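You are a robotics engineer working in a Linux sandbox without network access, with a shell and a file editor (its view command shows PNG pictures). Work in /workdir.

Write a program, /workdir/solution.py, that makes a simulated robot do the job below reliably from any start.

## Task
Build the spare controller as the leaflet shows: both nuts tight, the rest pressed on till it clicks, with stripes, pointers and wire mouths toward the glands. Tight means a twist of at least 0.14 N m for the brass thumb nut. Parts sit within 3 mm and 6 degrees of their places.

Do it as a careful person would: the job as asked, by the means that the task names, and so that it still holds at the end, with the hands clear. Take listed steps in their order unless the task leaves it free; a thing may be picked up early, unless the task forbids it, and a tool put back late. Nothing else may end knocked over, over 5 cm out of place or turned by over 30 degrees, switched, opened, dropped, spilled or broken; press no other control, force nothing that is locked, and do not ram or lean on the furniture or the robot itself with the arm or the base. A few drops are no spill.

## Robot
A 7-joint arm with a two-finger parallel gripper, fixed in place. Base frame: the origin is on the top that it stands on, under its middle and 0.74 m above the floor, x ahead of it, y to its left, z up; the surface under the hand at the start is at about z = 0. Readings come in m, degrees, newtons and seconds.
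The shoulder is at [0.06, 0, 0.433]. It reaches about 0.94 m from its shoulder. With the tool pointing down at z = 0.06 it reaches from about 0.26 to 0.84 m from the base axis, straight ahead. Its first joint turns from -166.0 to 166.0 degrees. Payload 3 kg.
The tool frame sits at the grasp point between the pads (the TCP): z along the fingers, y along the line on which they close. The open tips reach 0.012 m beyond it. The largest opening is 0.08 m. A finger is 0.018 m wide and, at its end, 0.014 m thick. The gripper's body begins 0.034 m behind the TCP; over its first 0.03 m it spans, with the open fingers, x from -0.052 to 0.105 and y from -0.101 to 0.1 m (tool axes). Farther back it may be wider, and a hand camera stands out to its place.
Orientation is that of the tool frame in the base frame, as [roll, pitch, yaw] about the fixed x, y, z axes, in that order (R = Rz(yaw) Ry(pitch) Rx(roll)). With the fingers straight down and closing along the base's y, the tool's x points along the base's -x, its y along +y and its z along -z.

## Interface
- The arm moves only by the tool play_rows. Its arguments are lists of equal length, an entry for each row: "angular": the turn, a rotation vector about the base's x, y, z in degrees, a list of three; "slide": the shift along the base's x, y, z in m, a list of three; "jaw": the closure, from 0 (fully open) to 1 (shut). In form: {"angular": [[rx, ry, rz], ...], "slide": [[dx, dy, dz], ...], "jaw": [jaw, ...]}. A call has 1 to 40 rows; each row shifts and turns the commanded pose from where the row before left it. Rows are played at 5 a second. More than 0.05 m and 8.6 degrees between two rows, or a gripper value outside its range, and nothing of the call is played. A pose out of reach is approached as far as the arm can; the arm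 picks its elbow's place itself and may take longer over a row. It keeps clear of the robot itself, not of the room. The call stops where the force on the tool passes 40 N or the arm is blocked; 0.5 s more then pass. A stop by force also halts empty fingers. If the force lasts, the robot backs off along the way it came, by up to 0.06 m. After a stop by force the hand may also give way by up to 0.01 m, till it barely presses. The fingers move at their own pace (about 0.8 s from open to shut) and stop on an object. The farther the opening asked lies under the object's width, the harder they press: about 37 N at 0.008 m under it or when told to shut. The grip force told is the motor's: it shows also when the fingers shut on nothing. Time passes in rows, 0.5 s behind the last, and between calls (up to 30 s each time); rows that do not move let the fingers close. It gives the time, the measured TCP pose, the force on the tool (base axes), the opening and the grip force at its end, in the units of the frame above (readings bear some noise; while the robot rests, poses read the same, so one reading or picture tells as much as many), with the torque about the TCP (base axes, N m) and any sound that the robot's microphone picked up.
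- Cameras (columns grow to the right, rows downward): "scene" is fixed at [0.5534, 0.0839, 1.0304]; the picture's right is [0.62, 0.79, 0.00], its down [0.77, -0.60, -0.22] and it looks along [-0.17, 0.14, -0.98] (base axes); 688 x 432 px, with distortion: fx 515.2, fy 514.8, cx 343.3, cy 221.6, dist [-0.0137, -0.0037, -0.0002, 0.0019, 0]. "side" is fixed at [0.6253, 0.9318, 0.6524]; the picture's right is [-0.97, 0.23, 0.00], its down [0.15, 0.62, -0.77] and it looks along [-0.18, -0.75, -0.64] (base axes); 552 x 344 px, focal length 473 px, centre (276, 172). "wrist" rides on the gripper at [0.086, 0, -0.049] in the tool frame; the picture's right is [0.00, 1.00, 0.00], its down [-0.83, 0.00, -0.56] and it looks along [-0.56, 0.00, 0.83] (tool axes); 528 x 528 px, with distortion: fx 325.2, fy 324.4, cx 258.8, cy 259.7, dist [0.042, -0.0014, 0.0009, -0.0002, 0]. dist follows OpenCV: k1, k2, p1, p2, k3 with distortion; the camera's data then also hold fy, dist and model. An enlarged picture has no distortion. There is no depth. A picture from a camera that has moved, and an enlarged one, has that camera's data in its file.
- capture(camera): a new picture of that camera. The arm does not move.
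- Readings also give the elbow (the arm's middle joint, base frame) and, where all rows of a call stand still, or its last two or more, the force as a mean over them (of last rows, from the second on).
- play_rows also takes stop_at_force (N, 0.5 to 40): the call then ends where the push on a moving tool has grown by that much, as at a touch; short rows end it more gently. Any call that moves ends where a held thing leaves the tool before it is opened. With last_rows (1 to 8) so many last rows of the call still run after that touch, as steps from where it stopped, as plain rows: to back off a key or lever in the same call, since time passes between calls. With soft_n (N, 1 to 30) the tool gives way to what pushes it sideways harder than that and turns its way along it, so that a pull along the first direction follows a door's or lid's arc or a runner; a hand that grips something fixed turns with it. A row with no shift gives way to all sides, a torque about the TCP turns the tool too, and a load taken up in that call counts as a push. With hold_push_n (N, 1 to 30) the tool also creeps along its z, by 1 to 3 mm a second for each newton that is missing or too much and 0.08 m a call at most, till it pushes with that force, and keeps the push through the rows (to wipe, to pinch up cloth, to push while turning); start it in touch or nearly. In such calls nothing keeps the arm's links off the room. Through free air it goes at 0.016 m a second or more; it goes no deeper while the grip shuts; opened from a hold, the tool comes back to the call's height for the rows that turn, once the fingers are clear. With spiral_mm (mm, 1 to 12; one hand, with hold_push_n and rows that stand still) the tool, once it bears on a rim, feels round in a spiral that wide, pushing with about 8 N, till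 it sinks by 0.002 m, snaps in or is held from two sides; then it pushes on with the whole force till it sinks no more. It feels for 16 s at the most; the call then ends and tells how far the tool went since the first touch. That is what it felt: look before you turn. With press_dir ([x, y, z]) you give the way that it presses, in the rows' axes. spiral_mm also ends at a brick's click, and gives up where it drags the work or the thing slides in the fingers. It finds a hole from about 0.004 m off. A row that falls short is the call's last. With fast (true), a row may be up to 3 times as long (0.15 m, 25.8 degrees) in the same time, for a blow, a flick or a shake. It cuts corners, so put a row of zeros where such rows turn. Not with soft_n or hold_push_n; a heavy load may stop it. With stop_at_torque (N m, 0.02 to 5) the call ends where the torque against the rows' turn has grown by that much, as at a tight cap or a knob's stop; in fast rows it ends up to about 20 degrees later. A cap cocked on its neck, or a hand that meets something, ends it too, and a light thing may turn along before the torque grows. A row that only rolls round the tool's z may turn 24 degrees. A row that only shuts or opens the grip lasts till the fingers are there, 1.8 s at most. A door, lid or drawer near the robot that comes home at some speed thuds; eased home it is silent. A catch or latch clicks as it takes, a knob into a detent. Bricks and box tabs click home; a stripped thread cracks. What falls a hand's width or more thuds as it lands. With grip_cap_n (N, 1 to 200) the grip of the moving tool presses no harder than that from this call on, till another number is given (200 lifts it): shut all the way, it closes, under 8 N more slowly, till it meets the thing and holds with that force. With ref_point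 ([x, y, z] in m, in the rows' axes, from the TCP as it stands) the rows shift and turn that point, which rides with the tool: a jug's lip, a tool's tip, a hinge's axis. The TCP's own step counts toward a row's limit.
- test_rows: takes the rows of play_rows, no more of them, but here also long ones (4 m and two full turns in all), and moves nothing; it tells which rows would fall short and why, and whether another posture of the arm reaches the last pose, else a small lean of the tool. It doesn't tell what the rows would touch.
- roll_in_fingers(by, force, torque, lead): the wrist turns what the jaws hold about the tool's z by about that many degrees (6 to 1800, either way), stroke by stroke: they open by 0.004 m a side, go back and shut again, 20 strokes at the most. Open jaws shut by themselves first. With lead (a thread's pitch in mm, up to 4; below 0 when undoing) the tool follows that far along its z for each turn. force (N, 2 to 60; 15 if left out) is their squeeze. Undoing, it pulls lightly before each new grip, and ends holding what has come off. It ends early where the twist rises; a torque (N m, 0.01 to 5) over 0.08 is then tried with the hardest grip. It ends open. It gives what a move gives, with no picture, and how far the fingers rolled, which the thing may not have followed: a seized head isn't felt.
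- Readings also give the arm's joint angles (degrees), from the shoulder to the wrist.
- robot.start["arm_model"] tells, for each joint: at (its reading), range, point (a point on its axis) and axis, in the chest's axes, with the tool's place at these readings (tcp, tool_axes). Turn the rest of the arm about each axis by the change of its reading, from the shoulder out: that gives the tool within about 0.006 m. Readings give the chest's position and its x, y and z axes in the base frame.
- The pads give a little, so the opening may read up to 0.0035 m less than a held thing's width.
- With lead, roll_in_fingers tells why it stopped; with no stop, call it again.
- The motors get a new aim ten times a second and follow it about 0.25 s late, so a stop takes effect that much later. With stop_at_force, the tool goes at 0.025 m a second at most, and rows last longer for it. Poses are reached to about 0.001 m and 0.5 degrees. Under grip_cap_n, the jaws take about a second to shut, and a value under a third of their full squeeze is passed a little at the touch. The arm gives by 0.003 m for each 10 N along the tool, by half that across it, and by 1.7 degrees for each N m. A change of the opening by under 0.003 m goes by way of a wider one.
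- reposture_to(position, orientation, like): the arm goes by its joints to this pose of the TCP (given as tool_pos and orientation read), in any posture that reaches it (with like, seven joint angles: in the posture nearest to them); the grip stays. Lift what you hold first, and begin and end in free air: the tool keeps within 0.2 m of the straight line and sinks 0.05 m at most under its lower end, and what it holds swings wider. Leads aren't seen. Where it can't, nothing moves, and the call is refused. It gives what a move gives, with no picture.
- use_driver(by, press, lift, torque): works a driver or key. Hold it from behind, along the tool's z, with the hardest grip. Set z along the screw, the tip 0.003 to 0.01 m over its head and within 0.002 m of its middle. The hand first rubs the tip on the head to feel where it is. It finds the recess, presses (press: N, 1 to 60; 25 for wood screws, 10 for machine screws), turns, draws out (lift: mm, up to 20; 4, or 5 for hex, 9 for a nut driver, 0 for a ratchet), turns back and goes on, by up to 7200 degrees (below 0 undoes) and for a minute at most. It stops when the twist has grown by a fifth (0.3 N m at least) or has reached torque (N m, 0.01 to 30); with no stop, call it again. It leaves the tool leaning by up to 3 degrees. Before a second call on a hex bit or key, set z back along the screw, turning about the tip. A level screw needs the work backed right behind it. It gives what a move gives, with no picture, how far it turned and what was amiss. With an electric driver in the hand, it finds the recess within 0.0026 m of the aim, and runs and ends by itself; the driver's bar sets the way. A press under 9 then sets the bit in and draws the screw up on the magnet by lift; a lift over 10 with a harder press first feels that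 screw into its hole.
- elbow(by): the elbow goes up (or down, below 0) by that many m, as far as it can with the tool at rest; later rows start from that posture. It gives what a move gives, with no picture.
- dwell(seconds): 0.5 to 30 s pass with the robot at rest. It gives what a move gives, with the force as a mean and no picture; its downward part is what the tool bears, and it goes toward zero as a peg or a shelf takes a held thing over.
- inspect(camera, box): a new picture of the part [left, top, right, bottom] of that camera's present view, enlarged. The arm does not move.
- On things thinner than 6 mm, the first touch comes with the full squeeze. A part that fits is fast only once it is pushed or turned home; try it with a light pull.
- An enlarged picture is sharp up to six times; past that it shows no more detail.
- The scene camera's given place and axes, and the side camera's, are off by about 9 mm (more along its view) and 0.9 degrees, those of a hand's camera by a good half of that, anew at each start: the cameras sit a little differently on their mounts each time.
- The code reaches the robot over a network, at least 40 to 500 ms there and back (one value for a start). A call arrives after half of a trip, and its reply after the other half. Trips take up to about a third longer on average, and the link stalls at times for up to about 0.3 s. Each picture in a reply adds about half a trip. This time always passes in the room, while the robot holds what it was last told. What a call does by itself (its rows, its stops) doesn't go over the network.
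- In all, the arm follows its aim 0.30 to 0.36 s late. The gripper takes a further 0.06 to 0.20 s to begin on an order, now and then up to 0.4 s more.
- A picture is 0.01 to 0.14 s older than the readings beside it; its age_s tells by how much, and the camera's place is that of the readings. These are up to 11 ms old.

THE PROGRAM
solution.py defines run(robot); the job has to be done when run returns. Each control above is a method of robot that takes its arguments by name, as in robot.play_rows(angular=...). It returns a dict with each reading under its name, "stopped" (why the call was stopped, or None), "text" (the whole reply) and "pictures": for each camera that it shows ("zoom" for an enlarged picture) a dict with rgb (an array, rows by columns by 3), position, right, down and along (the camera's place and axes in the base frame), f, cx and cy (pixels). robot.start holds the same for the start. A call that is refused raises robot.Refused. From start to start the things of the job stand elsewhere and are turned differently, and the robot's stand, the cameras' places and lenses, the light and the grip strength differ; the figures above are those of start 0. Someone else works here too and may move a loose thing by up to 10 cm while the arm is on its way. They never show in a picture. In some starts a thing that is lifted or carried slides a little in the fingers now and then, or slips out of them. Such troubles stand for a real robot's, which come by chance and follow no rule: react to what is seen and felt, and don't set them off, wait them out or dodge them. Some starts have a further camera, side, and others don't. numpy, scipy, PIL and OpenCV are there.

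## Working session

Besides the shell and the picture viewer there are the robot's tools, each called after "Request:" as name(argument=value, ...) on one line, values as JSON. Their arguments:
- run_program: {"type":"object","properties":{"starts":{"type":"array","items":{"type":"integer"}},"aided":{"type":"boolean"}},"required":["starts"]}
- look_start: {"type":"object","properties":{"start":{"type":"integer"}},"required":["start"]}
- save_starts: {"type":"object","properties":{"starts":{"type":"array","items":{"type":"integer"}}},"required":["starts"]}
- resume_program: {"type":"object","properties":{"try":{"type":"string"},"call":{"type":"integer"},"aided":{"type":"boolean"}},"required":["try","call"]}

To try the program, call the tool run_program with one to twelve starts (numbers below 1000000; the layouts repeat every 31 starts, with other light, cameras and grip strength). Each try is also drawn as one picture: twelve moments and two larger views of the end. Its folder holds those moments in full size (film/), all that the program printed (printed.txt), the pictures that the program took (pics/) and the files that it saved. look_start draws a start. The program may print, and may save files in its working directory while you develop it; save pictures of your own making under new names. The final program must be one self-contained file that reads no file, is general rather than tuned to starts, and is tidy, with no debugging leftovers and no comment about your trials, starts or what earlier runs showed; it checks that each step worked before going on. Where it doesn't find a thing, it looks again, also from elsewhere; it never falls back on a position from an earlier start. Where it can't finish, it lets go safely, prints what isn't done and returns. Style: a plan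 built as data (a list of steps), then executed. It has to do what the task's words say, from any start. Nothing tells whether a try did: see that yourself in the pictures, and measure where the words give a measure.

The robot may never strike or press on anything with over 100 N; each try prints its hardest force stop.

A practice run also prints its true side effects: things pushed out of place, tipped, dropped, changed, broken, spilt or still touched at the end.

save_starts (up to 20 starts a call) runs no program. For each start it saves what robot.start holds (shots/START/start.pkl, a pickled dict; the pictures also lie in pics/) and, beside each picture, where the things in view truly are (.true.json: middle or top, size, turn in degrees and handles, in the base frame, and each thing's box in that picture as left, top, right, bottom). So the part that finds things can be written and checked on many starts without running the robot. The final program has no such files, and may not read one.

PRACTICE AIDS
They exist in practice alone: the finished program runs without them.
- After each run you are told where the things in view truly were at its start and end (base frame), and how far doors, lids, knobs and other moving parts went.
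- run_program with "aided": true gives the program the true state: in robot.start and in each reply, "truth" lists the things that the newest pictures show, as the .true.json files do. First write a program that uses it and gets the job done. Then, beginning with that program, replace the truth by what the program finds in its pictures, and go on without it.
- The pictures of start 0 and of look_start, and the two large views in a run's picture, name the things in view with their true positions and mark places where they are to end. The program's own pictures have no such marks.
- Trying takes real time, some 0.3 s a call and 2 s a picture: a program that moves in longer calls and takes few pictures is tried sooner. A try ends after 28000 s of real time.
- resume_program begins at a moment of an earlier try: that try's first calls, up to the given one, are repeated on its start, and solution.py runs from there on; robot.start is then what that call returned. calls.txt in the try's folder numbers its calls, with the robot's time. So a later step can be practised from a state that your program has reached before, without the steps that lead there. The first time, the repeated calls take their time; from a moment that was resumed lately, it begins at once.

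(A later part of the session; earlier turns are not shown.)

```bash
cd /workdir && cat src/09_grasps.py && cat src/02_models.py
```

```text
# ---------------------------------------------------------------- holds and the choice of grasps

HOVER = 60  # how far above its goal the hand begins to come down
PAD = np.float32([(x, 0, z) for x in np.linspace(-9, 9, 13) for z in np.linspace(-5.3, TIP, 13)])
PAD_DEPTHS = np.min([9 - np.abs(PAD[:, 0]), TIP - PAD[:, 2], PAD[:, 2] + 5.3], 0)


def above(tool, by=HOVER):
    return shift(0, 0, by) @ tool


def ascents(tools):
    """For each pose of the tool: the step that raises it by one mm without moving it along its closing line."""
    ups = Z - tools[:, :3, 1] * tools[:, 2, 1:2]
    return ups / ups[:, 2:]


def slants(cosines):
    return np.degrees(np.arccos(np.clip(cosines, -1, 1)))


class Hold:
    """How a thing sits in the fingers: its pose in the tool's frame, or a batch of such poses.

    lean is its turn about the closing line from upright, with its foot away from the camera;
    bite is how far the pads reach over it, and pivot the middle of where they touch.
    A hold that is given its width is a rough one: it will only do for setting the thing down."""

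    def __init__(self, kind, pose, width=None):
        self.kind, self.pose, self.rough = kind, pose, width is not None
        middle, size = kind.handle
        self.width = width if self.rough else np.where(np.abs(pose[..., 1, 0]) > 0.7, size[0], size[1])[()]
        self.lean = np.degrees(np.arctan2(pose[..., 0, 2], -pose[..., 2, 2]))
        pad = carried(shift(-middle) @ inverse(pose), PAD)
        touching = (np.abs(pad) <= ((1.5, 1.5, size[2] / 2) if kind.is_round else size / 2)).all(-1)
        shares = touching / np.maximum(touching.sum(-1, keepdims=True, dtype=np.float32), 1)
        self.bite, self.pivot = (touching * PAD_DEPTHS).max(-1), shares @ PAD
        spread = np.sqrt(np.maximum(0, shares @ (PAD ** 2).sum(1) - (self.pivot ** 2).sum(-1)))
        aside = np.linalg.norm((shares[..., None] * pad[..., :2]).sum(-2), axis=-1)
        self.weakness = 0.4 * np.maximum(0, 7 - self.bite) + 0.4 * np.maximum(0, 4.5 - spread) + aside / 3

    def swivelled(self, by):
        """The hold once the thing has turned by that much about the pivot."""
        turns = np.broadcast_to(np.eye(4), (*np.shape(by), 4, 4)).copy()
        turns[..., :3, :3] = Rotation.from_rotvec(np.multiply.outer(by, Y), degrees=True).as_matrix()
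        turns[..., :3, 3] = self.pivot - (turns[..., :3, :3] @ self.pivot[..., None])[..., 0]
        return Hold(self.kind, turns @ self.pose)

    def swivel_cost(self, tilt):
        """What it costs that the pins' tips lie only little under the pivot with the hand at that tilt."""
        lever = ((self.pivot[..., None, :] - carried(self.pose, self.kind.pins)) @ pointing_down(0, tilt)[2, :3]).min(-1)
        return np.where(lever > 3, 0.7 * np.maximum(0, 8 - lever), np.inf)


def sunk(terrain, tools, openings, margin):
    """How far the hand, that far open, is too low at each pose to keep that margin from everything."""
    depths = terrain.sunk(tools, PALM_POINTS, 7)
    for side in (-1, 1):
        fingers = tools.copy()
        fingers[:, :3, 3] += side * tools[:, :3, 1] * np.reshape(openings, (-1, 1)) / 2
        depths = np.maximum(depths, terrain.sunk(fingers, FINGER_POINTS * (1, side, 1), margin))
    return depths


def ways_round(kind, seats):
    """All poses in which a thing of that kind can take these seats."""
    return np.array([seat @ turn(Z * spin) for seat in seats for spin in range(0, 360, kind.alike or 90)]).reshape(-1, 4, 4)


class Planner:
    """Chooses grasps and what follows them by costs; an infinite cost means that it can't be done."""

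    GAPS = ((6, 2, 0), (4, 1, 1), (2.3, 0, 3))  # from each pad to the thing, the margin from others, the cost
    ROUGH_GAPS = ((11, 1, 0.5), (6, 1, 0), (2.5, 0, 2))
    REACHES, FINE_REACHES = (np.array([shift(aside, 0, down) @ turn(Y * tilt) @ shift(0, 0, -3.5)
                                       for tilt in range(-30, 46, step) for aside in range(-15, 16, 3)
                                       for down in range(-18, 7, 3)]) for step in (15, 5))
    ROUGH_REACHES = np.array([[turn(Z * side) @ turn(X * bank) @ shift(aside, 0, 0) @ pointing_down(0, tilt)
                               for side in range(0, 360, 10) for tilt in (-30, -22, -12, 0, 15, 30, 42)
                               for aside in range(-8, 9, 4)] for bank in (0, -15, 15, -27, 27)])
    TOUCHES = np.array([pointing_down(side, tilt) @ shift(9 * np.sign(tilt), 0, -TIP)
                        for side in range(0, 360, 15) for tilt in (-30, -22, -12, 0, 15, 25, 35, 45)])
    WALL_SPOTS = np.array([flat(*spot) for spot in (
        (72, -WALL, -90), (-73, -WALL, -90), *((x, WALL, 90) for x in (-70, -35, 0, 35, 70)),
        *((96 * side, y, 90 - 90 * side) for side in (-1, 1) for y in (-40, 0, 40)))])
    TILTS = np.arange(-30, 46, 3)
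    SWIVEL, HOLDER, TABLE, ROUGH, CRAMPED = 2, 5, 12, 6, 10  # the costs of these detours and makeshifts

    def __init__(self, scene):
        self.scene = scene
        self.failed, self.vain = [], []  # the tool's poses where something failed, and holds that led to no seat

    def strain(self, tools, costs):
        """The costs with the arm's strain at and above these poses, and their nearness to unknown things and failures."""
        costs, possible = costs.copy(), np.flatnonzero(costs < np.inf)
        for failed in self.failed:
            alike = (np.abs(tools[:, :3, 1] @ failed[:3, 1]) > 0.95) & (tools[:, :3, 2] @ failed[:3, 2] > 0.95)
            costs += 5 * (alike & (np.linalg.norm(tools[:, :3, 3] - failed[:3, 3], axis=1) < 15))
        if len(possible):
            coarse = np.round(tools[possible, :3] * (30, 30, 30, 0.1)).reshape(-1, 12)
            _, first, group = np.unique(coarse, axis=0, return_index=True, return_inverse=True)
            some = tools[possible[first]]
            (low, one), (high, other) = map(self.scene.arm.kinematics.solve, (some, above(some)))
            strains = np.where(np.abs(low - high).max(1) < 60, one + other, np.inf) / 2
            strains += np.minimum(sunk(Terrain([], self.scene.bench.heights), some, 30, 2), 60) / 3
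            costs[possible] += strains[group.ravel()]
        return costs

    def distrust(self, kind, poses):
        """For each pose of a thing in the fingers: a cost for each time that it was held much like that in vain."""
        return 4 * sum((poses * hold.pose)[:, :3, :3].sum((1, 2)) > 2.7 for hold in self.vain if hold.kind is kind)

    def farness(self, tools):
        return np.array([np.dot(gap(tool, self.scene.arm.pose), (1 / 400, 1 / 200)) for tool in tools])

    def handiest(self, tools, costs):
        return tools[(self.strain(tools, costs) + self.farness(tools)).argmin()]

    def grasp_costs(self, tools, costs):
        return self.strain(tools, costs + slants(-tools[:, 2, 2]) / 20)

    def grasps(self, thing, brush):
        """Tool poses from which the pads can close squarely on a thing, with the gap beside each pad and the costs."""
        reaches, step = (self.FINE_REACHES, 3) if brush else (self.REACHES, 10)
        kind, middle, tools = thing.kind, apply(thing.pose, thing.kind.handle[0]), [np.zeros((0, 4, 4))]

        def weakness(some):
            held = Hold(kind, inverse(some) @ thing.pose)
            return np.where(held.bite > 2, held.weakness, np.inf)

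        for azimuth in range(0, 360, step if kind.is_round else 90):
            closing = (thing.pose @ turn(Z * azimuth))[:3, 0]
            if abs(closing[2]) < 0.45:
                frame, ahead = shift(middle), unit(np.cross(Z, closing))
                frame[:3, :3] = np.c_[ahead, closing, np.cross(ahead, closing)]
                hold = Hold(kind, inverse(frame @ reaches) @ thing.pose)
                tools.append(frame @ reaches[(hold.bite > 2) & (hold.weakness < hold.weakness.min() + 2.5)])
        tools = np.concatenate(tools)
        terrain, found = self.scene.terrain(*[thing] * (kind in PARTS), brush=brush), []
        widths = piecemeal(lambda some: Hold(kind, inverse(some) @ thing.pose).width, tools)
        closed = sunk(terrain, tools, widths + 2.5, 0)
        left = closed < 20
        for spare, margin, cost in self.GAPS:
            raised = tools[left]
            lifts = np.maximum(closed[left], sunk(terrain, raised, widths[left] + 2 * spare, margin))
            raised[:, :3, 3] += ascents(raised) * lifts[:, None]
            found.append((raised, np.full(len(raised), spare), np.full(len(raised), cost)))
            left[left] = lifts > closed[left] + 0.5
        tools, spares, costs = map(np.concatenate, zip(*found))
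        grazing = np.maximum(0, 2.5 - carried(tools, [(-9, 0, TIP), (9, 0, TIP)])[..., 2].min(1))
        costs = self.grasp_costs(tools, costs + piecemeal(weakness, tools) + 0.2 * grazing)
        order = np.argsort(costs)[:np.isfinite(costs).sum()]
        keep = order[np.sort(np.unique(np.round(tools[order, :3] * (20, 20, 20, 0.6)), axis=0, return_index=True)[1])[:1000]]
        return tools[keep], spares[keep], costs[keep]

    def rough_grasp(self, thing, reaches):
        """The best grasp from any of these sides, for a part in a tight place; it may turn as the fingers close."""
        kind, skin = thing.kind, thing.kind.shape.skin(2.5).points
        body = np.r_[skin, kind.shape.edges.points[::3]]
        body = apply(thing.pose, body[body[:, 2] > -0.1])

        def spans(tools, depth):
            """From where to where the body lies between the pads, less that much of their tips."""
            across, along, down = carried(inverse(tools), body).transpose(2, 0, 1)
            between = (np.abs(across) < 8.5) & (down < TIP - depth)
            return np.where(between, along, 99).min(1), np.where(between, along, -99).max(1)

        tools = shift(thing.centre) @ reaches
        low, high = spans(tools, -99)
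        tools[:, :3, 3] += tools[:, :3, 1] * ((low + high) / 2)[:, None]
        widths, terrain, found = high - low, self.scene.terrain(), []
        closed = sunk(self.scene.terrain(thing), tools, widths, 0)
        along = np.abs(tools[:, :3, 1] @ thing.pose[:3, :3])
        askew = slants(np.maximum(along[:, 2], np.hypot(*along[:, :2].T) if kind.is_round else along[:, :2].max(1)))
        for spare, margin, cost in self.ROUGH_GAPS:
            raised, lifts = tools.copy(), np.maximum(closed, sunk(terrain, tools, widths + 2 * spare, margin))
            raised[:, :3, 3] += ascents(tools) * lifts[:, None]
            full = np.ptp(spans(raised, -99), axis=0) - 1.0
            bite = sum(-np.subtract(*spans(raised, depth)) > full for depth in range(1, 8))
            aside = np.abs(carried(inverse(raised), [thing.centre])[:, 0, 0])
            costs = np.where((bite >= 3) & (aside < 11), cost + 0.8 * (7 - bite) + aside / 3 + askew / 8, np.inf)
            found.append((raised, np.full(len(tools), spare), costs))
        tools, spares, costs = map(np.concatenate, zip(*found))
        costs = self.grasp_costs(tools, costs)
        possible = costs < np.inf
        poses = inverse(tools[possible]) @ thing.pose
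        costs[possible] += self.restings(kind, poses).min(-1) + self.distrust(kind, poses)
        best = costs.argmin()
        hold = Hold(kind, inverse(tools[best]) @ thing.pose, widths[best % len(widths)])
        return SimpleNamespace(thing=thing, cost=costs[best] + self.ROUGH, hold=hold, spare=spares[best])

    def seatings(self, hold, seats, terrain):
        """The cost of bringing a held thing to each of these poses, for each hold of a batch."""
        tools = (seats @ inverse(hold.pose).reshape(-1, 1, 4, 4)).reshape(-1, 4, 4)
        lean, width, weakness = (np.repeat(one, len(seats)) for one in (hold.lean, hold.width, hold.weakness))
        costs, upright = np.full(len(tools), np.inf), (np.abs(lean) < 33) & (not hold.rough)
        lack = sunk(terrain, tools[upright], width[upright] + 4, 0)
        tight = np.minimum(sunk(terrain, tools[upright], width[upright] + 6, 3), 4) / 4
        costs[upright] = np.where(lack < 3.5, lack + tight, np.inf)
        return self.strain(tools, costs + np.abs(lean) / 10 + weakness).reshape(np.size(hold.lean), len(seats))

    def sockets(self, kind):
        """The poses in which a part can be parked in its holder."""
        holder, places = HOLDERS.get(kind, (None, ()))
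        sockets = [thing.pose @ shift(x, 0, 14) for thing in self.scene.of(holder) for x in places]
        free = [socket for socket in sockets
                if all(np.linalg.norm(part.centre - apply(socket, kind.centre)) > 24 for part in self.scene.of(*PARTS))]
        return np.array([socket @ turn(Z * spin) for socket in free for spin in (0, 180)]).reshape(-1, 4, 4)

    def restings(self, kind, poses):
        """For each pose of a thing in the fingers: the cost of setting it on the table with the hand at each tilt."""
        x, y, z = np.moveaxis(np.array([pointing_down(0, tilt)[2] for tilt in self.TILTS]) @ poses, -1, 0)[:3]
        flank = np.hypot(x, y) if kind.is_round else np.maximum(np.abs(x), np.abs(y))
        faces = (np.inf, 0, 14) if kind in HOLDERS else (0, 6, 20) if len(kind.pins) else (0, 16, 32)  # up, flank, down
        falls = slants(np.stack([z, flank, -z], -1))
        return (falls / 5 + np.maximum(0, falls - 35) / 2 + faces).min(-1) + np.abs(self.TILTS) / 30

    def choices(self, hold, seats, *without):
        """For each hold of a batch: the costs of each seat, each socket in a holder, the table and a swivel."""
        board, table = self.scene.terrain(*without, ground=POST + SOCKET), self.scene.terrain(*without)
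        detour, sockets = bool(len(seats)), self.sockets(hold.kind)

        def standings(one):
            return self.seatings(one, seats, board), self.seatings(one, sockets, table) + detour * self.HOLDER

        swivels, lean = np.full((np.size(hold.lean), 1), np.inf), np.ravel(hold.lean)
        leaning = (lean > 8) & (lean < 108)
        if detour and len(hold.kind.pins) and leaning.any() and not hold.rough:
            before = Hold(hold.kind, hold.pose.reshape(-1, 4, 4)[leaning])
            after = before.swivelled(before.lean)
            later = np.hstack([*standings(after), self.restings(hold.kind, after.pose) + self.TABLE]).min(1)
            swivels[leaning, 0] = self.SWIVEL + before.swivel_cost(45) + later
        restings = self.restings(hold.kind, hold.pose).reshape(-1, len(self.TILTS))
        return (*standings(hold), restings + detour * self.TABLE, swivels)

    def square_grasp(self, thing, seats, brush=0):
        """The best grasp with the pads square on a thing, counting what has to follow it."""
        tools, spares, costs = self.grasps(thing, brush)
        if not len(tools):
            return SimpleNamespace(thing=thing, cost=np.inf)
        poses = inverse(tools) @ thing.pose
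        costs += np.hstack(self.choices(Hold(thing.kind, poses), seats, thing)).min(1) + self.distrust(thing.kind, poses)
        best = costs.argmin()
        return SimpleNamespace(thing=thing, cost=costs[best], hold=Hold(thing.kind, poses[best]), spare=spares[best])
< truncated lines 247-256 >
... and at last it gives up its margin from the leaflet
            cramped = self.square_grasp(thing, seats, brush)
            cramped.cost += self.CRAMPED + brush / 3
            grasp = min(grasp, cramped, key=lambda one: one.cost)
        return grasp

    def swivel_path(self, hold):
        """Tool poses that turn a loosely held part upright with its pins against the case's wall, or None."""
        scene, turned, paths, costs = self.scene, np.linspace(0, hold.lean + 6, 19), [], []
        poses, terrain, others = hold.swivelled(turned).pose, scene.terrain(), scene.terrain(scene.case)
        for slant in (45, 55, 65, 75):  # the part's lean against the room at the first touch
            tilts = np.clip(hold.lean - turned, 0, np.clip(hold.lean - slant, 0, 45))
            tools = np.array([pointing_down(0, tilt) for tilt in tilts])
            pins, depths = carried(tools @ poses, hold.kind.pins), 5 + np.maximum(0, hold.lean - turned - tilts) / 13
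            cost = hold.swivel_cost(tilts[0]) + (slant - 45) / 20
            tools[:, 0, 3], tools[:, 2, 3] = -1 - pins[..., 0].min(1), RIM - depths - pins[..., 2].max(1)
            steps = np.r_[0, :19, 18]
            tools = tools[steps]
            tools[[0, -1], 0, 3] += 5
            for path in scene.case.pose @ self.WALL_SPOTS[:, None] @ tools:
                lacks = np.maximum(sunk(terrain, path, hold.width, 1),
                                   others.sunk(path @ poses[steps], hold.kind.shape.corners, 4))
                lifts = np.minimum(lacks, depths[steps] - 4.5)
                path[:, 2, 3] += lifts
                paths.append(path)
                costs.append(cost + lacks.max() if (lacks - lifts).max() < 2.5 else np.inf)
        stages = np.array(paths)[:, ::10].reshape(-1, 4, 4)
        costs = self.strain(stages, np.repeat(costs, 3)).reshape(-1, 3).mean(1)
        joints = scene.arm.kinematics.solve(stages)[0].reshape(-1, 3, 7)
        costs += np.where(np.ptp(joints, axis=1).max(1) < 90, np.abs(joints[:, 0] - scene.arm.joints).max(1) / 200, np.inf)
        return paths[costs.argmin()] if costs.min() < np.inf else None

    def touches(self, thing):
        """Poses in which the shut fingers bear on a thing from above, and their costs."""
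        if thing.kind is BOARD:
            middle = thing.centre
            spots = apply(thing.pose, [(x, y, 2) for x in range(-72, 73, 18) for y in range(-42, 43, 14)])
        else:
            skin = apply(thing.pose, thing.kind.shape.skin(2.5).points)
            middle = skin[skin[:, 2] > skin[:, 2].max() - 1].mean(0)
            spots = np.r_[[middle], ring(middle, 8), ring(middle, 16)]
        tools = np.concatenate([shift(spot) @ self.TOUCHES for spot in spots])
        costs = 6 * np.linalg.norm(spots - middle, axis=1).repeat(len(self.TOUCHES)) / thing.kind.shape.radius
        free = sunk(Terrain([(thing.kind.bulk, thing.pose)]), above(tools, 2.5), 0, 1) < 0.5
        return tools[free], costs[free]

    def drag_path(self, thing):
        """The tool's first and last pose for drawing a thing into the open under the shut fingers, or None."""
        scene, stages = self.scene, np.arange(5) * (16 if thing.kind is BOARD else 7)
        terrain, crowded = scene.terrain(thing), scene.terrain(thing, ground=scene.bench.heights)
        skin = apply(thing.pose, painted_skin(thing.kind.shape, 400).points)

        def narrowness(way):
            remoteness = abs(np.linalg.norm(thing.centre + stages[-1] * way) - 520) / 30
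            return remoteness + sum(crowded.under(skin + by * way, 7 * n // 2).mean() for n, by in enumerate(stages))

        tools, costs = self.touches(thing)
        for way in sorted(ring(0 * Z, 2, 24), key=narrowness)[:5]:
            lacks = np.max([sunk(terrain, shift(by * way + Z / 2) @ tools, 0, 2) for by in stages], 0)
            totals = self.grasp_costs(tools, np.where(lacks < 0.5, costs, np.inf))
            if totals.min(initial=np.inf) < np.inf:
                return tools[totals.argmin()], shift(stages[-1] * way) @ tools[totals.argmin()]
        return None

    def stroke(self, spot):
        """The pose at a spot from which the open hand can roll farthest clockwise, and how far that is."""
        tools = np.array([shift(spot) @ pointing_down(side) for side in range(0, 360, 24)])
        joints, strains = self.scene.arm.kinematics.solve(tools)
        room = sunk(self.scene.terrain(*self.scene.of(NUT)), tools, 30, 0) < 1
        usable = room & (strains < np.inf) & (joints[:, 6] > self.scene.arm.kinematics.low[6] + 19)
        runs = [list(run) for good, run in itertools.groupby(np.argsort(joints[:, 6]), lambda n: usable[n]) if good]
        longest = max(runs, key=len, default=())
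        if len(longest) < 3:
            raise Unreachable("the hand has no room to turn the nut")
        return tools[longest[0]], 24 * (len(longest) - 1)

    def next_move(self, hold, seats, swivels):
        """What is best done with a load that has been swivelled so often: the way's name and the tool's poses."""
        seating, parking, resting, swivelling = (costs.ravel() for costs in self.choices(hold, seats))
        least = min(costs.min(initial=np.inf) for costs in (seating, parking, resting))
        path = self.swivel_path(hold) if swivelling[0] + 2.5 * swivels < least else None
        if path is not None:
            return "swivel", path
        for way, places, costs in (("seat", seats, seating), ("holder", self.sockets(hold.kind), parking)):
            if costs.min(initial=np.inf) == least:
                tools = places @ inverse(hold.pose)
                return way, tools[[(costs + self.farness(tools)).argmin()]]
        return "table", [self.scene.arm.pose]

    def resting_place(self, hold):
        """The tool's pose for setting a held thing down on a clear piece of the table."""
        scene, bench, costs = self.scene, self.scene.bench, self.restings(hold.kind, hold.pose)
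        terrain = scene.terrain()
        free = bench.bare & bench.top & (terrain.under(bench.places, 0) < 1)
        room = bench.STEP * cv2.distanceTransform(np.uint8(free), cv2.DIST_L2, 5) - hold.kind.shape.radius
        merits = np.minimum(room, 70) - np.abs(np.hypot(*bench.places[..., :2].transpose(2, 0, 1)) - 520) / 8
        merits -= np.linalg.norm(bench.places - scene.case.centre, axis=2) / 15 + 8 * scene.chance.random(room.shape)
        spots = bench.places.reshape(-1, 3)[np.argsort(20 * np.maximum(0, 10 - room) - merits, axis=None)[:200:25]]
        tilts = np.argsort(costs)[:8]
        ways = np.array([pointing_down(side, self.TILTS[tilt]) for tilt in tilts for side in range(0, 360, 30)])
        points = carried(ways @ hold.pose, hold.kind.shape.corners)
        ways[:, :3, 3] = -np.c_[points[..., :2].mean(1), points[..., 2].min(1)]
        tools = np.concatenate([shift(spot) @ ways for spot in spots])
        lack = sunk(terrain, tools, hold.width + 10, 2)
        tools[:, 2, 3] += lack
        whims = 3 * scene.chance.random(12) * any(vain.kind is hold.kind for vain in self.vain)  # to get out of a rut
        return self.handiest(tools, lack + np.tile(np.add.outer(costs[tilts], whims).ravel(), len(spots)))


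# ---------------------------------------------------------------- the things of the job
# Case and board share a frame: x along the long side, the glands toward -y.
# A part's origin is where it bears on its seat, with z up and its marked side toward -y.

FRONT = turn(X * 90)  # stands an outline up, facing -y
PIN = 7.4  # the length of pins, blades and plug feet
FLOOR, RIM, WALL = 8.0, 25.5, 65.0  # the case's inner level, its height, and half its depth
POST = 16.0  # the board's level in the case
STUDS = ((-72, 36), (72, -14))
SOCKET = 10.0  # the sockets' level on the board
WAY = 7.62  # the plugs' pitch


def pair(x, y, apart, width, depth, z, paint):
    return [mark(oblong(x + side * apart, y, width, depth), z, paint) for side in (-1, 1)]


def pins(apart, width, depth, paint):
    return [block(side * apart, 0, width, depth, -PIN, 0, paint) for side in (-1, 1)]


def case_solids():
    outer, inner = oblong(0, 0, 191.7, 129.8, 9.2), oblong(0, 0, 185.2, 123.2, 6.7)
    solids = [Solid([outer[k - 1], outer[k], inner[k], inner[k - 1]], 3, RIM, "pale") for k in range(len(outer))]
    solids.append(Solid(inner, 3, FLOOR, "pale"))
    for x, y in STUDS + ((-72, -42), (72, -42), (72, 42), (0, 36), (0, -36), (40, 0), (-40, 0)):
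        solids.append(post(x, y, 11, FLOOR, POST - 0.2, "pale", 16, taper=0.8))
    solids += [post(x, y, 5, POST - 1, 30.5, "steel", 12) for x, y in STUDS]
    for side in (-1, 1):
        solids += [block(105 * side, 0, 22, 43.4, 0, 4.3, "pale"), post(107 * side, 0, 8.7, 4, 9.6, "steel", 12)]
    return solids + [post(x, 13.7, 19, WALL - 1, WALL + 18.5, "black", 12, place=FRONT) for x in (-50, -12, 32)]


def board_solids():
    solids = [block(0, 0, 166, 104, 0, 2, "blue")]
    for x, y in STUDS:
        solids += [mark(circle(x, y, 13.5), 2, "steel"), mark(circle(x, y, 6.6), 2.02, "any")]
    for x in (-36, -4):
        solids += [block(x, 32.7, 22, 17.6, 2, SOCKET, "black"), mark(oblong(x, 25.3, 8.1, 2.7), SOCKET, "white")]
        solids += pair(x, 33, 5, 4.9, 4.9, SOCKET, "black")
    solids += [block(-52, -2.2, 25, 18.5, 2, SOCKET, "black")] + pair(-52, -2, 6, 8.7, 4.1, SOCKET, "black")
    solids += [block(38, -0.1, 30.6, 11.2, 2, SOCKET, "black")] + pair(38, 0, 8, 10.8, 4.2, SOCKET, "black")
    for x, ways in ((-50, 2), (-12, 3), (32, 4)):
        solids.append(block(x, -36, ways * WAY + 3.2, 13, 2, SOCKET, "green"))
        solids.append(mark(oblong(x, -36, ways * WAY - 0.6, 9.2), SOCKET, "any"))
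    for x in (34, 66):
        solids += [block(x, 34, 12, 12, 2, 9.7, "blue"), post(x, 34, 5, 9.7, 20, "steel", 12)]
    return solids + [block(5 * fin, 1, 2, 18, 2, 26, "steel") for fin in range(-3, 4)]


def short_holder_solids():
    solids = [block(0, 0, 156, 48, 0, 5, "grey", bevel=1)]
    for x in (-55, 0):
        solids += [block(x, 0, 27, 22, 5, 14, "grey")] + pair(x, 0, 5, 4.2, 4.2, 14, "any")
    return solids + [block(55, 0, 30, 23, 5, 14, "grey")] + pair(55, 0, 6, 8.2, 3.5, 14, "any")


def long_holder_solids():
    solids = [block(0, 0, 204, 48, 0, 5, "grey", bevel=1), block(-78, 0, 35, 16, 5, 14, "grey")]
    for x, ways in ((-25.75, 2), (22.5, 3), (78.5, 4)):
        solids += [block(x, 0, ways * WAY + 7.1, 17, 5, 14, "grey"), mark(oblong(x, 0, ways * WAY + 0.9, 10), 14, "any")]
    return solids + pair(-78, 0, 8, 10, 3.4, 14, "any")


def capacitor_solids():
    around = np.radians(np.linspace(-116, -64, 4))
    arc = np.c_[np.cos(around), np.sin(around)]
    stripe = Solid(np.r_[11.2 * arc, 9.2 * arc[[-1, 0]]], 0.9, 34.1, "white", bevel=0.3)
    body = post(0, 0, 21.8, 0, 34, "black", bevel=1, place=turn(Z * 7.5))
    return [body, stripe, mark(circle(0, 0, 17.2), 34, "steel")] + pins(5, 2, 2, "steel")


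def plug_solids(ways):
    solids = [block(0, 0, ways * WAY + 0.7, 14, 0, 17, "green", bevel=0.6),
              block(0, 0, ways * WAY - 1.2, 8, -PIN, 0, "green")]
    for x in (np.arange(ways) - (ways - 1) / 2) * WAY:
        solids += [mark(circle(x, 0.7, 5.4, 16), 17, "steel"), mark(oblong(x, 7.3, 5.1, 5.1), 7, "black", FRONT)]
    return solids


class Kind:
    """A sort of thing: its shape and chief paint, and for a part the size of its body.

    alike is the least turn about z after which it looks the same, bulk what the hand keeps clear of,
    handle the middle and size of what the pads bear on, and entry how far it goes into or onto its seat."""

    def __init__(self, name, solids, paint, size=None, alike=360, is_round=False, spacing=0.8, bulk=None,
                 handle=None, entry=PIN):
        self.name, self.paint, self.size, self.alike, self.is_round = name, paint, size, alike, is_round
        self.shape, self.bulk, self.entry = Shape(solids, spacing), bulk or solids, entry
        self.centre = Z * size[2] / 2 if size else self.shape.middle
        self.handle = np.array(handle or (self.centre, size or 3 * [0]), float)
        self.pins = self.shape.corners[self.shape.corners[:, 2] < -1]


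CASE = Kind("case", case_solids(), "pale", spacing=2.0, bulk=case_solids()  # its corners are given a wide berth
            + [block(0, 63.3 * side, 191.7, 3.2, 3, RIM, "any") for side in (-1, 1)]
            + [block(94.2 * side, 0, 3.2, 129.8, 3, RIM, "any") for side in (-1, 1)])
CASE_BLOCK = Shape([Solid(oblong(0, 0, 191.7, 129.8, 9.2), 3, RIM, "not wood"), block(0, 0, 232, 43.4, 0, 4.3, "not wood")]
                   + [post(x, 13.7, 19, WALL - 1, WALL + 17, "not wood", 8, place=FRONT) for x in (-50, -12, 32)])
BOARD = Kind("circuit board", board_solids(), "blue", spacing=1.5, handle=((0, 1, 14), (32, 18, 24)), entry=14.5)
SHORT_HOLDER = Kind("short holder", short_holder_solids(), "grey", spacing=1.5)
LONG_HOLDER = Kind("long holder", long_holder_solids(), "grey", spacing=1.5)
LEAFLET = Kind("leaflet", [block(0, 151, 422, 302, -1, 0, "not wood", place=turn(X * 61))], "not wood", spacing=5.0,
               bulk=[block(0, 100 + 0.277 * z, 426, 200 - 0.554 * z, 0, z + 4, "any") for z in range(0, 265, 4)]
               + [block(0, 684, 3000, 1000, 0, 1000, "any")])  # with the wall behind it
PLATE = Kind("robot's plate", [block(-26, 42.5, 346, 345, 68, 102, "not wood"), post(0, 0, 270, 0, 68, "not wood", 16)],
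             "not wood")

CAPACITOR = Kind("capacitor", capacitor_solids(), "black", (22, 22, 34), is_round=True)
RELAY = Kind("relay", [block(0, 0, 24, 18, 0, 25, "orange", bevel=0.7)] + pins(6, 6, 1.4, "brass"),
             "orange", (24, 18, 25), alike=180)
FUSE = Kind("fuse", [block(0, 0, 28, 8.2, 0, 18, "yellow", bevel=0.6), block(0, 0, 29.2, 9.2, 18, 21, "yellow", bevel=0.5)]
            + pins(8, 8, 1.4, "steel"), "yellow", (29.2, 9.2, 21), alike=180, handle=((0, 0, 19.5), (29.2, 9.2, 3)))
PLUGS = {ways: Kind(f"{ways}-way plug", plug_solids(ways), "green", (ways * WAY + 0.7, 14, 17)) for ways in (2, 3, 4)}
KNOB = Kind("knob", [post(0, 0, 16.2, 0, 15.3, "black"), post(0, 0, 14.4, 14, 16.8, "black"),
                     mark(oblong(0, -3.6, 1.5, 7.3), 16.8, "white"), mark(oblong(0, 8.5, 1.5, 15), 8.2, "white", FRONT)],
            "black", (15.6, 15.6, 16.8), is_round=True, spacing=0.6, handle=((0, 0, 7.7), (16.2, 16.2, 15.3)), entry=9.5)
NUT = Kind("thumb nut", [post(0, 0, 11.7, 0, 9, "brass"), post(0, 0, 18.8, 9, 19, "brass", bevel=0.7),
                         mark(circle(0, 0, 5.9), 19, "black")],
           "brass", (19, 19, 19), alike=0, is_round=True, handle=((0, 0, 14), (18.8, 18.8, 10)), entry=12.5)
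PARTS = {CAPACITOR: 2, RELAY: 1, FUSE: 1, PLUGS[2]: 1, PLUGS[3]: 1, PLUGS[4]: 1, KNOB: 2, NUT: 2}
FLAT_THINGS = {BOARD: 70, LONG_HOLDER: 40, SHORT_HOLDER: 40}  # with the width of a patch of their paint
HOLDERS = {CAPACITOR: (SHORT_HOLDER, (-55, 0)), RELAY: (SHORT_HOLDER, (55,)), FUSE: (LONG_HOLDER, (-78,))}
```

```bash
cd /workdir && cat src/04_world.py src/05_kinematics.py && cat dev/s3.py && ls runs | tail -30
```

```text
# ---------------------------------------------------------------- the hand and the room

TIP = 12.3  # how far the fingers reach beyond the TCP
SIDEWAYS = np.eye(4)[:, [1, 2, 0, 3]]  # draws an outline in y and z along x
FINGER = Shape([block(0, 7, 18, 14, -6, TIP, "any"),
                Solid([(0, -36), (26, -36), (26, -23), (14, -6), (0, -6)], -10.5, 10.5, "any", SIDEWAYS)], 4)
PALM = Shape([block(0, 0, 48, 202, -50, -34, "any"), block(0, 0, 64, 204, -110, -46, "any"),
              block(-42, 0, 24, 30, -86, -48, "any"), post(0, 0, 110, -240, -110, "any", 8),
              Solid([(60, -72), (98, -47), (115, -70), (80, -100), (30, -100)][::-1], -25, 25, "any", FRONT)], 14)


def hull_points(shape):
    return np.r_[shape.corners, shape.edges.points, shape.skin(1.3 * shape.spacing).points]


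FINGER_POINTS, PALM_POINTS = hull_points(FINGER), hull_points(PALM)


def finger_points(opening):
    one = FINGER_POINTS + Y * opening / 2
    return np.r_[one, one * (1, -1, 1)]


def carried(poses, points):
    """The points under each pose of a batch."""
    poses = np.asarray(poses, np.float32)
    return (poses[..., :3, :] @ np.float32(np.c_[points, np.ones(len(points))].T)).swapaxes(-1, -2)


def piecemeal(function, batch):
    """A function's results for a large batch, worked out in pieces to spare memory."""
    return np.concatenate([function(piece) for piece in np.array_split(batch, 1 + len(batch) // 200)])


def hand_points(opening):
    return np.r_[PALM_POINTS, finger_points(opening)]


class Terrain:
    """The heights of placed solids over the table, in cells of 1 mm."""

    CORNER, CELLS = (-400, -1100), (2200, 1550)

    def __init__(self, placed, ground=0):
        self.heights = np.zeros(self.CELLS, np.int16)  # in tenths of a mm
        outlines = [apply(pose, solid.corners) for solids, pose in placed for solid in solids]
        for corners in sorted(outlines, key=lambda corners: corners[:, 2].max()):
            hull = cv2.convexHull(np.round(16 * (corners[:, :2] - self.CORNER)).astype(np.int32))
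            cv2.fillConvexPoly(self.heights, hull, 10 * float(corners[:, 2].max()), shift=4)
        np.maximum(self.heights, 10 * np.int16(ground), out=self.heights)

    def under(self, points, margin):
        """The least heights at these places that keep that margin from everything."""
        columns, rows = (np.clip(points[..., k] - (self.CORNER[k] - 0.5), 0, self.CELLS[1 - k] - 1).astype(np.int32)
                         for k in (0, 1))
        if not rows.size:
            return np.zeros(rows.shape)
        top, left = max(0, rows.min() - margin), max(0, columns.min() - margin)
        window = self.heights[top:rows.max() + margin + 1, left:columns.max() + margin + 1]
        form = cv2.getStructuringElement(cv2.MORPH_ELLIPSE if margin < 7 else cv2.MORPH_RECT, (2 * margin + 1,) * 2)
        heights = cv2.dilate(window, form).take((rows - top) * window.shape[1] + columns - left) * np.float32(0.1)
        return heights + np.where((heights > 0) | (margin >= 7), np.float32(margin), np.float32(0.8))

    def depth(self, points, margin):
        """How deep each set of points comes within that margin of anything; 0 if it stays clear."""
        return np.maximum(0, (self.under(points, margin) - points[..., 2]).max(-1))

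    def sunk(self, poses, points, margin):
        """That depth for the same points under each pose of a batch."""
        return piecemeal(lambda some: self.depth(carried(some, points), margin), poses)


# ---------------------------------------------------------------- kinematics

def pose_of(reading):
    pose = shift(1000 * np.asarray(reading["tool_pos"]))
    pose[:3, :3] = Rotation.from_euler("xyz", reading["orientation"], degrees=True).as_matrix()
    return pose


def pointing_down(camera_side, tilt=0.0):
    """The tool with its camera toward that heading and raised by the tilt."""
    return turn(Z * camera_side) @ turn(X * 180) @ turn(Y * tilt)


class Kinematics:
    """The arm's joints and tool poses, for whole batches at a time."""

    SPARE = np.array([6, 6, 6, 4, 6, 9, 10])  # kept from the ends of each joint's range

    def __init__(self, start):
        model, chest = start["arm_model"], 1000 * np.asarray(start["chest position"])
        self.rest = np.asarray(model["at"], float)
        self.low, self.high = np.asarray(model["range"], float).T + [self.SPARE, -self.SPARE]
        self.points = np.c_[1000 * np.asarray(model["point"]) + chest, np.ones(7)]
        self.axes = np.c_[unit(np.asarray(model["axis"], float)), np.zeros(7)]
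        self.screws = np.zeros((7, 4, 4))  # how each joint's turn begins to move what lies beyond it
        for screw, point, axis in zip(self.screws, self.points[:, :3], self.axes[:, :3]):
            screw[:3] = np.c_[np.cross(np.eye(3), axis), np.cross(point, axis)]
        self.tool = shift(1000 * np.asarray(model["tcp"]) + chest)
        self.tool[:3, :3] = Rotation.from_matrix(np.transpose(model["tool_axes"])).as_matrix()

    def forward(self, joints):
        """The tool's poses, and a point on and the way of each joint's axis."""
        by = np.radians(joints - self.rest)[..., None, None]
        chain = np.eye(4) + np.sin(by) * self.screws + (1 - np.cos(by)) * (self.screws @ self.screws)
        for joint in range(1, 7):
            chain[:, joint] = chain[:, joint - 1] @ chain[:, joint]
        lines = chain @ np.stack([self.points, self.axes], 2)
        return chain[:, -1] @ self.tool, lines[..., :3, 0], lines[..., :3, 1]

    def follow(self, goals, joints, rounds=25):
        """Joints for the goals, found from those given, and whether each goal is reached."""
        goals, joints = np.asarray(goals), np.array(joints, float)
        upright = np.array([0, 0, 0.05, 0, 0.015, 0, 0])
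        for _ in range(rounds):
            tools, points, axes = self.forward(joints)
            turns = Rotation.from_matrix(goals[:, :3, :3] @ tools[:, :3, :3].transpose(0, 2, 1))
            errors = np.c_[goals[:, :3, 3] - tools[:, :3, 3], 5 * turns.as_rotvec(degrees=True)]
            slopes = np.concatenate([np.radians(np.cross(axes, tools[:, None, :3, 3] - points)), 5 * axes], 2)
            excess = joints - np.clip(joints, self.low, self.high)
            stiffness = upright ** 2 + 4.0 * (excess != 0) + 1e-3 + 2e-5 * (errors ** 2).sum(1, keepdims=True)
            normal = slopes @ slopes.transpose(0, 2, 1) + stiffness[:, None] * np.eye(7)
            pull = slopes @ errors[..., None] - (upright ** 2 * joints + 4.0 * excess)[..., None]
            step = np.linalg.solve(normal, pull)[..., 0]
            joints += step * np.minimum(1, 25 / np.abs(step).max(1, keepdims=True, initial=1e-9))
            if np.abs(step).max(initial=0) < 0.05:
                break
        return joints, (np.linalg.norm(errors, axis=1) < 1.0) & (np.abs(excess).max(1) < 2)

    def solve(self, goals):
        """A plain posture for each goal, and its strain (infinite if out of reach)."""
        goals = np.asarray(goals)
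        bearing = heading(goals[:, :3, 3].T)
        seeds = np.tile([0.0, 35, 0, 115, 0, 30, 0], (len(goals), 1))
        middle = (self.low[6] + self.high[6]) / 2
        seeds[:, 0] = bearing
        seeds[:, 6] = (bearing - heading(goals[:, :3, 0].T) - middle) % 360 - 180 + middle
        joints, reached = self.follow(goals, seeds)
        room = np.minimum(joints - self.low, self.high - joints)
        strain = np.maximum(0, 1 - room / 12).sum(1) + np.abs(joints[:, 2]) / 10 + np.abs(joints[:, 4]) / 90
        strain += np.maximum(0, 42 - joints[:, 3]) / 4  # an arm that is all but stretched has no reach to spare
        return joints, np.where(reached & (np.abs(joints[:, 2]) < 40), strain, np.inf)
from e import *
def state_scene(run,title=None):
    S_=pickle.load(open(glob.glob(f'/workdir/runs/{run}*/states.pkl')[0],'rb'))
    st=[s for s in S_.values() if title is None or s['title'].startswith(title)][-1 if title is None else 0]
    D=dict(start=st['start'],nominal=st['nominal']); S=Scene(FakeArm(D)); S.things=[]
    for n,p,l in st['things']: S.add(KINDS[n],p).seat=l if isinstance(l,np.ndarray) else None
    S.case=S.of(CASE)[0]; S.mount=st['mount']; S.wood=st['wood']
    B=S.bench=Bench.__new__(Bench); rows,columns=np.indices(np.array(Terrain.CELLS)//5); B.places=np.dstack([columns+.5,rows+.5,0*rows])*5+np.r_[Terrain.CORNER,0]
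    B.heights=cv2.resize(np.int16(st['heights']),Terrain.CELLS[::-1],interpolation=cv2.INTER_NEAREST); B.bare,B.top=(np.unpackbits(st[k]).reshape(rows.shape)>0 for k in('bare','top'))
    return S
044_start169
046_start146
046_start168
047_start146
048_start149
048_start150
048_start151
048_start152
048_start154
048_start155
048_start156
048_start171
048_start177
048_start199
049_start149
049_start152
049_start155
049_start177
050_start157
050_start158
050_start159
050_start160
050_start161
050_start162
050_start163
050_start164
050_start165
050_start166
050_start167
zz
```

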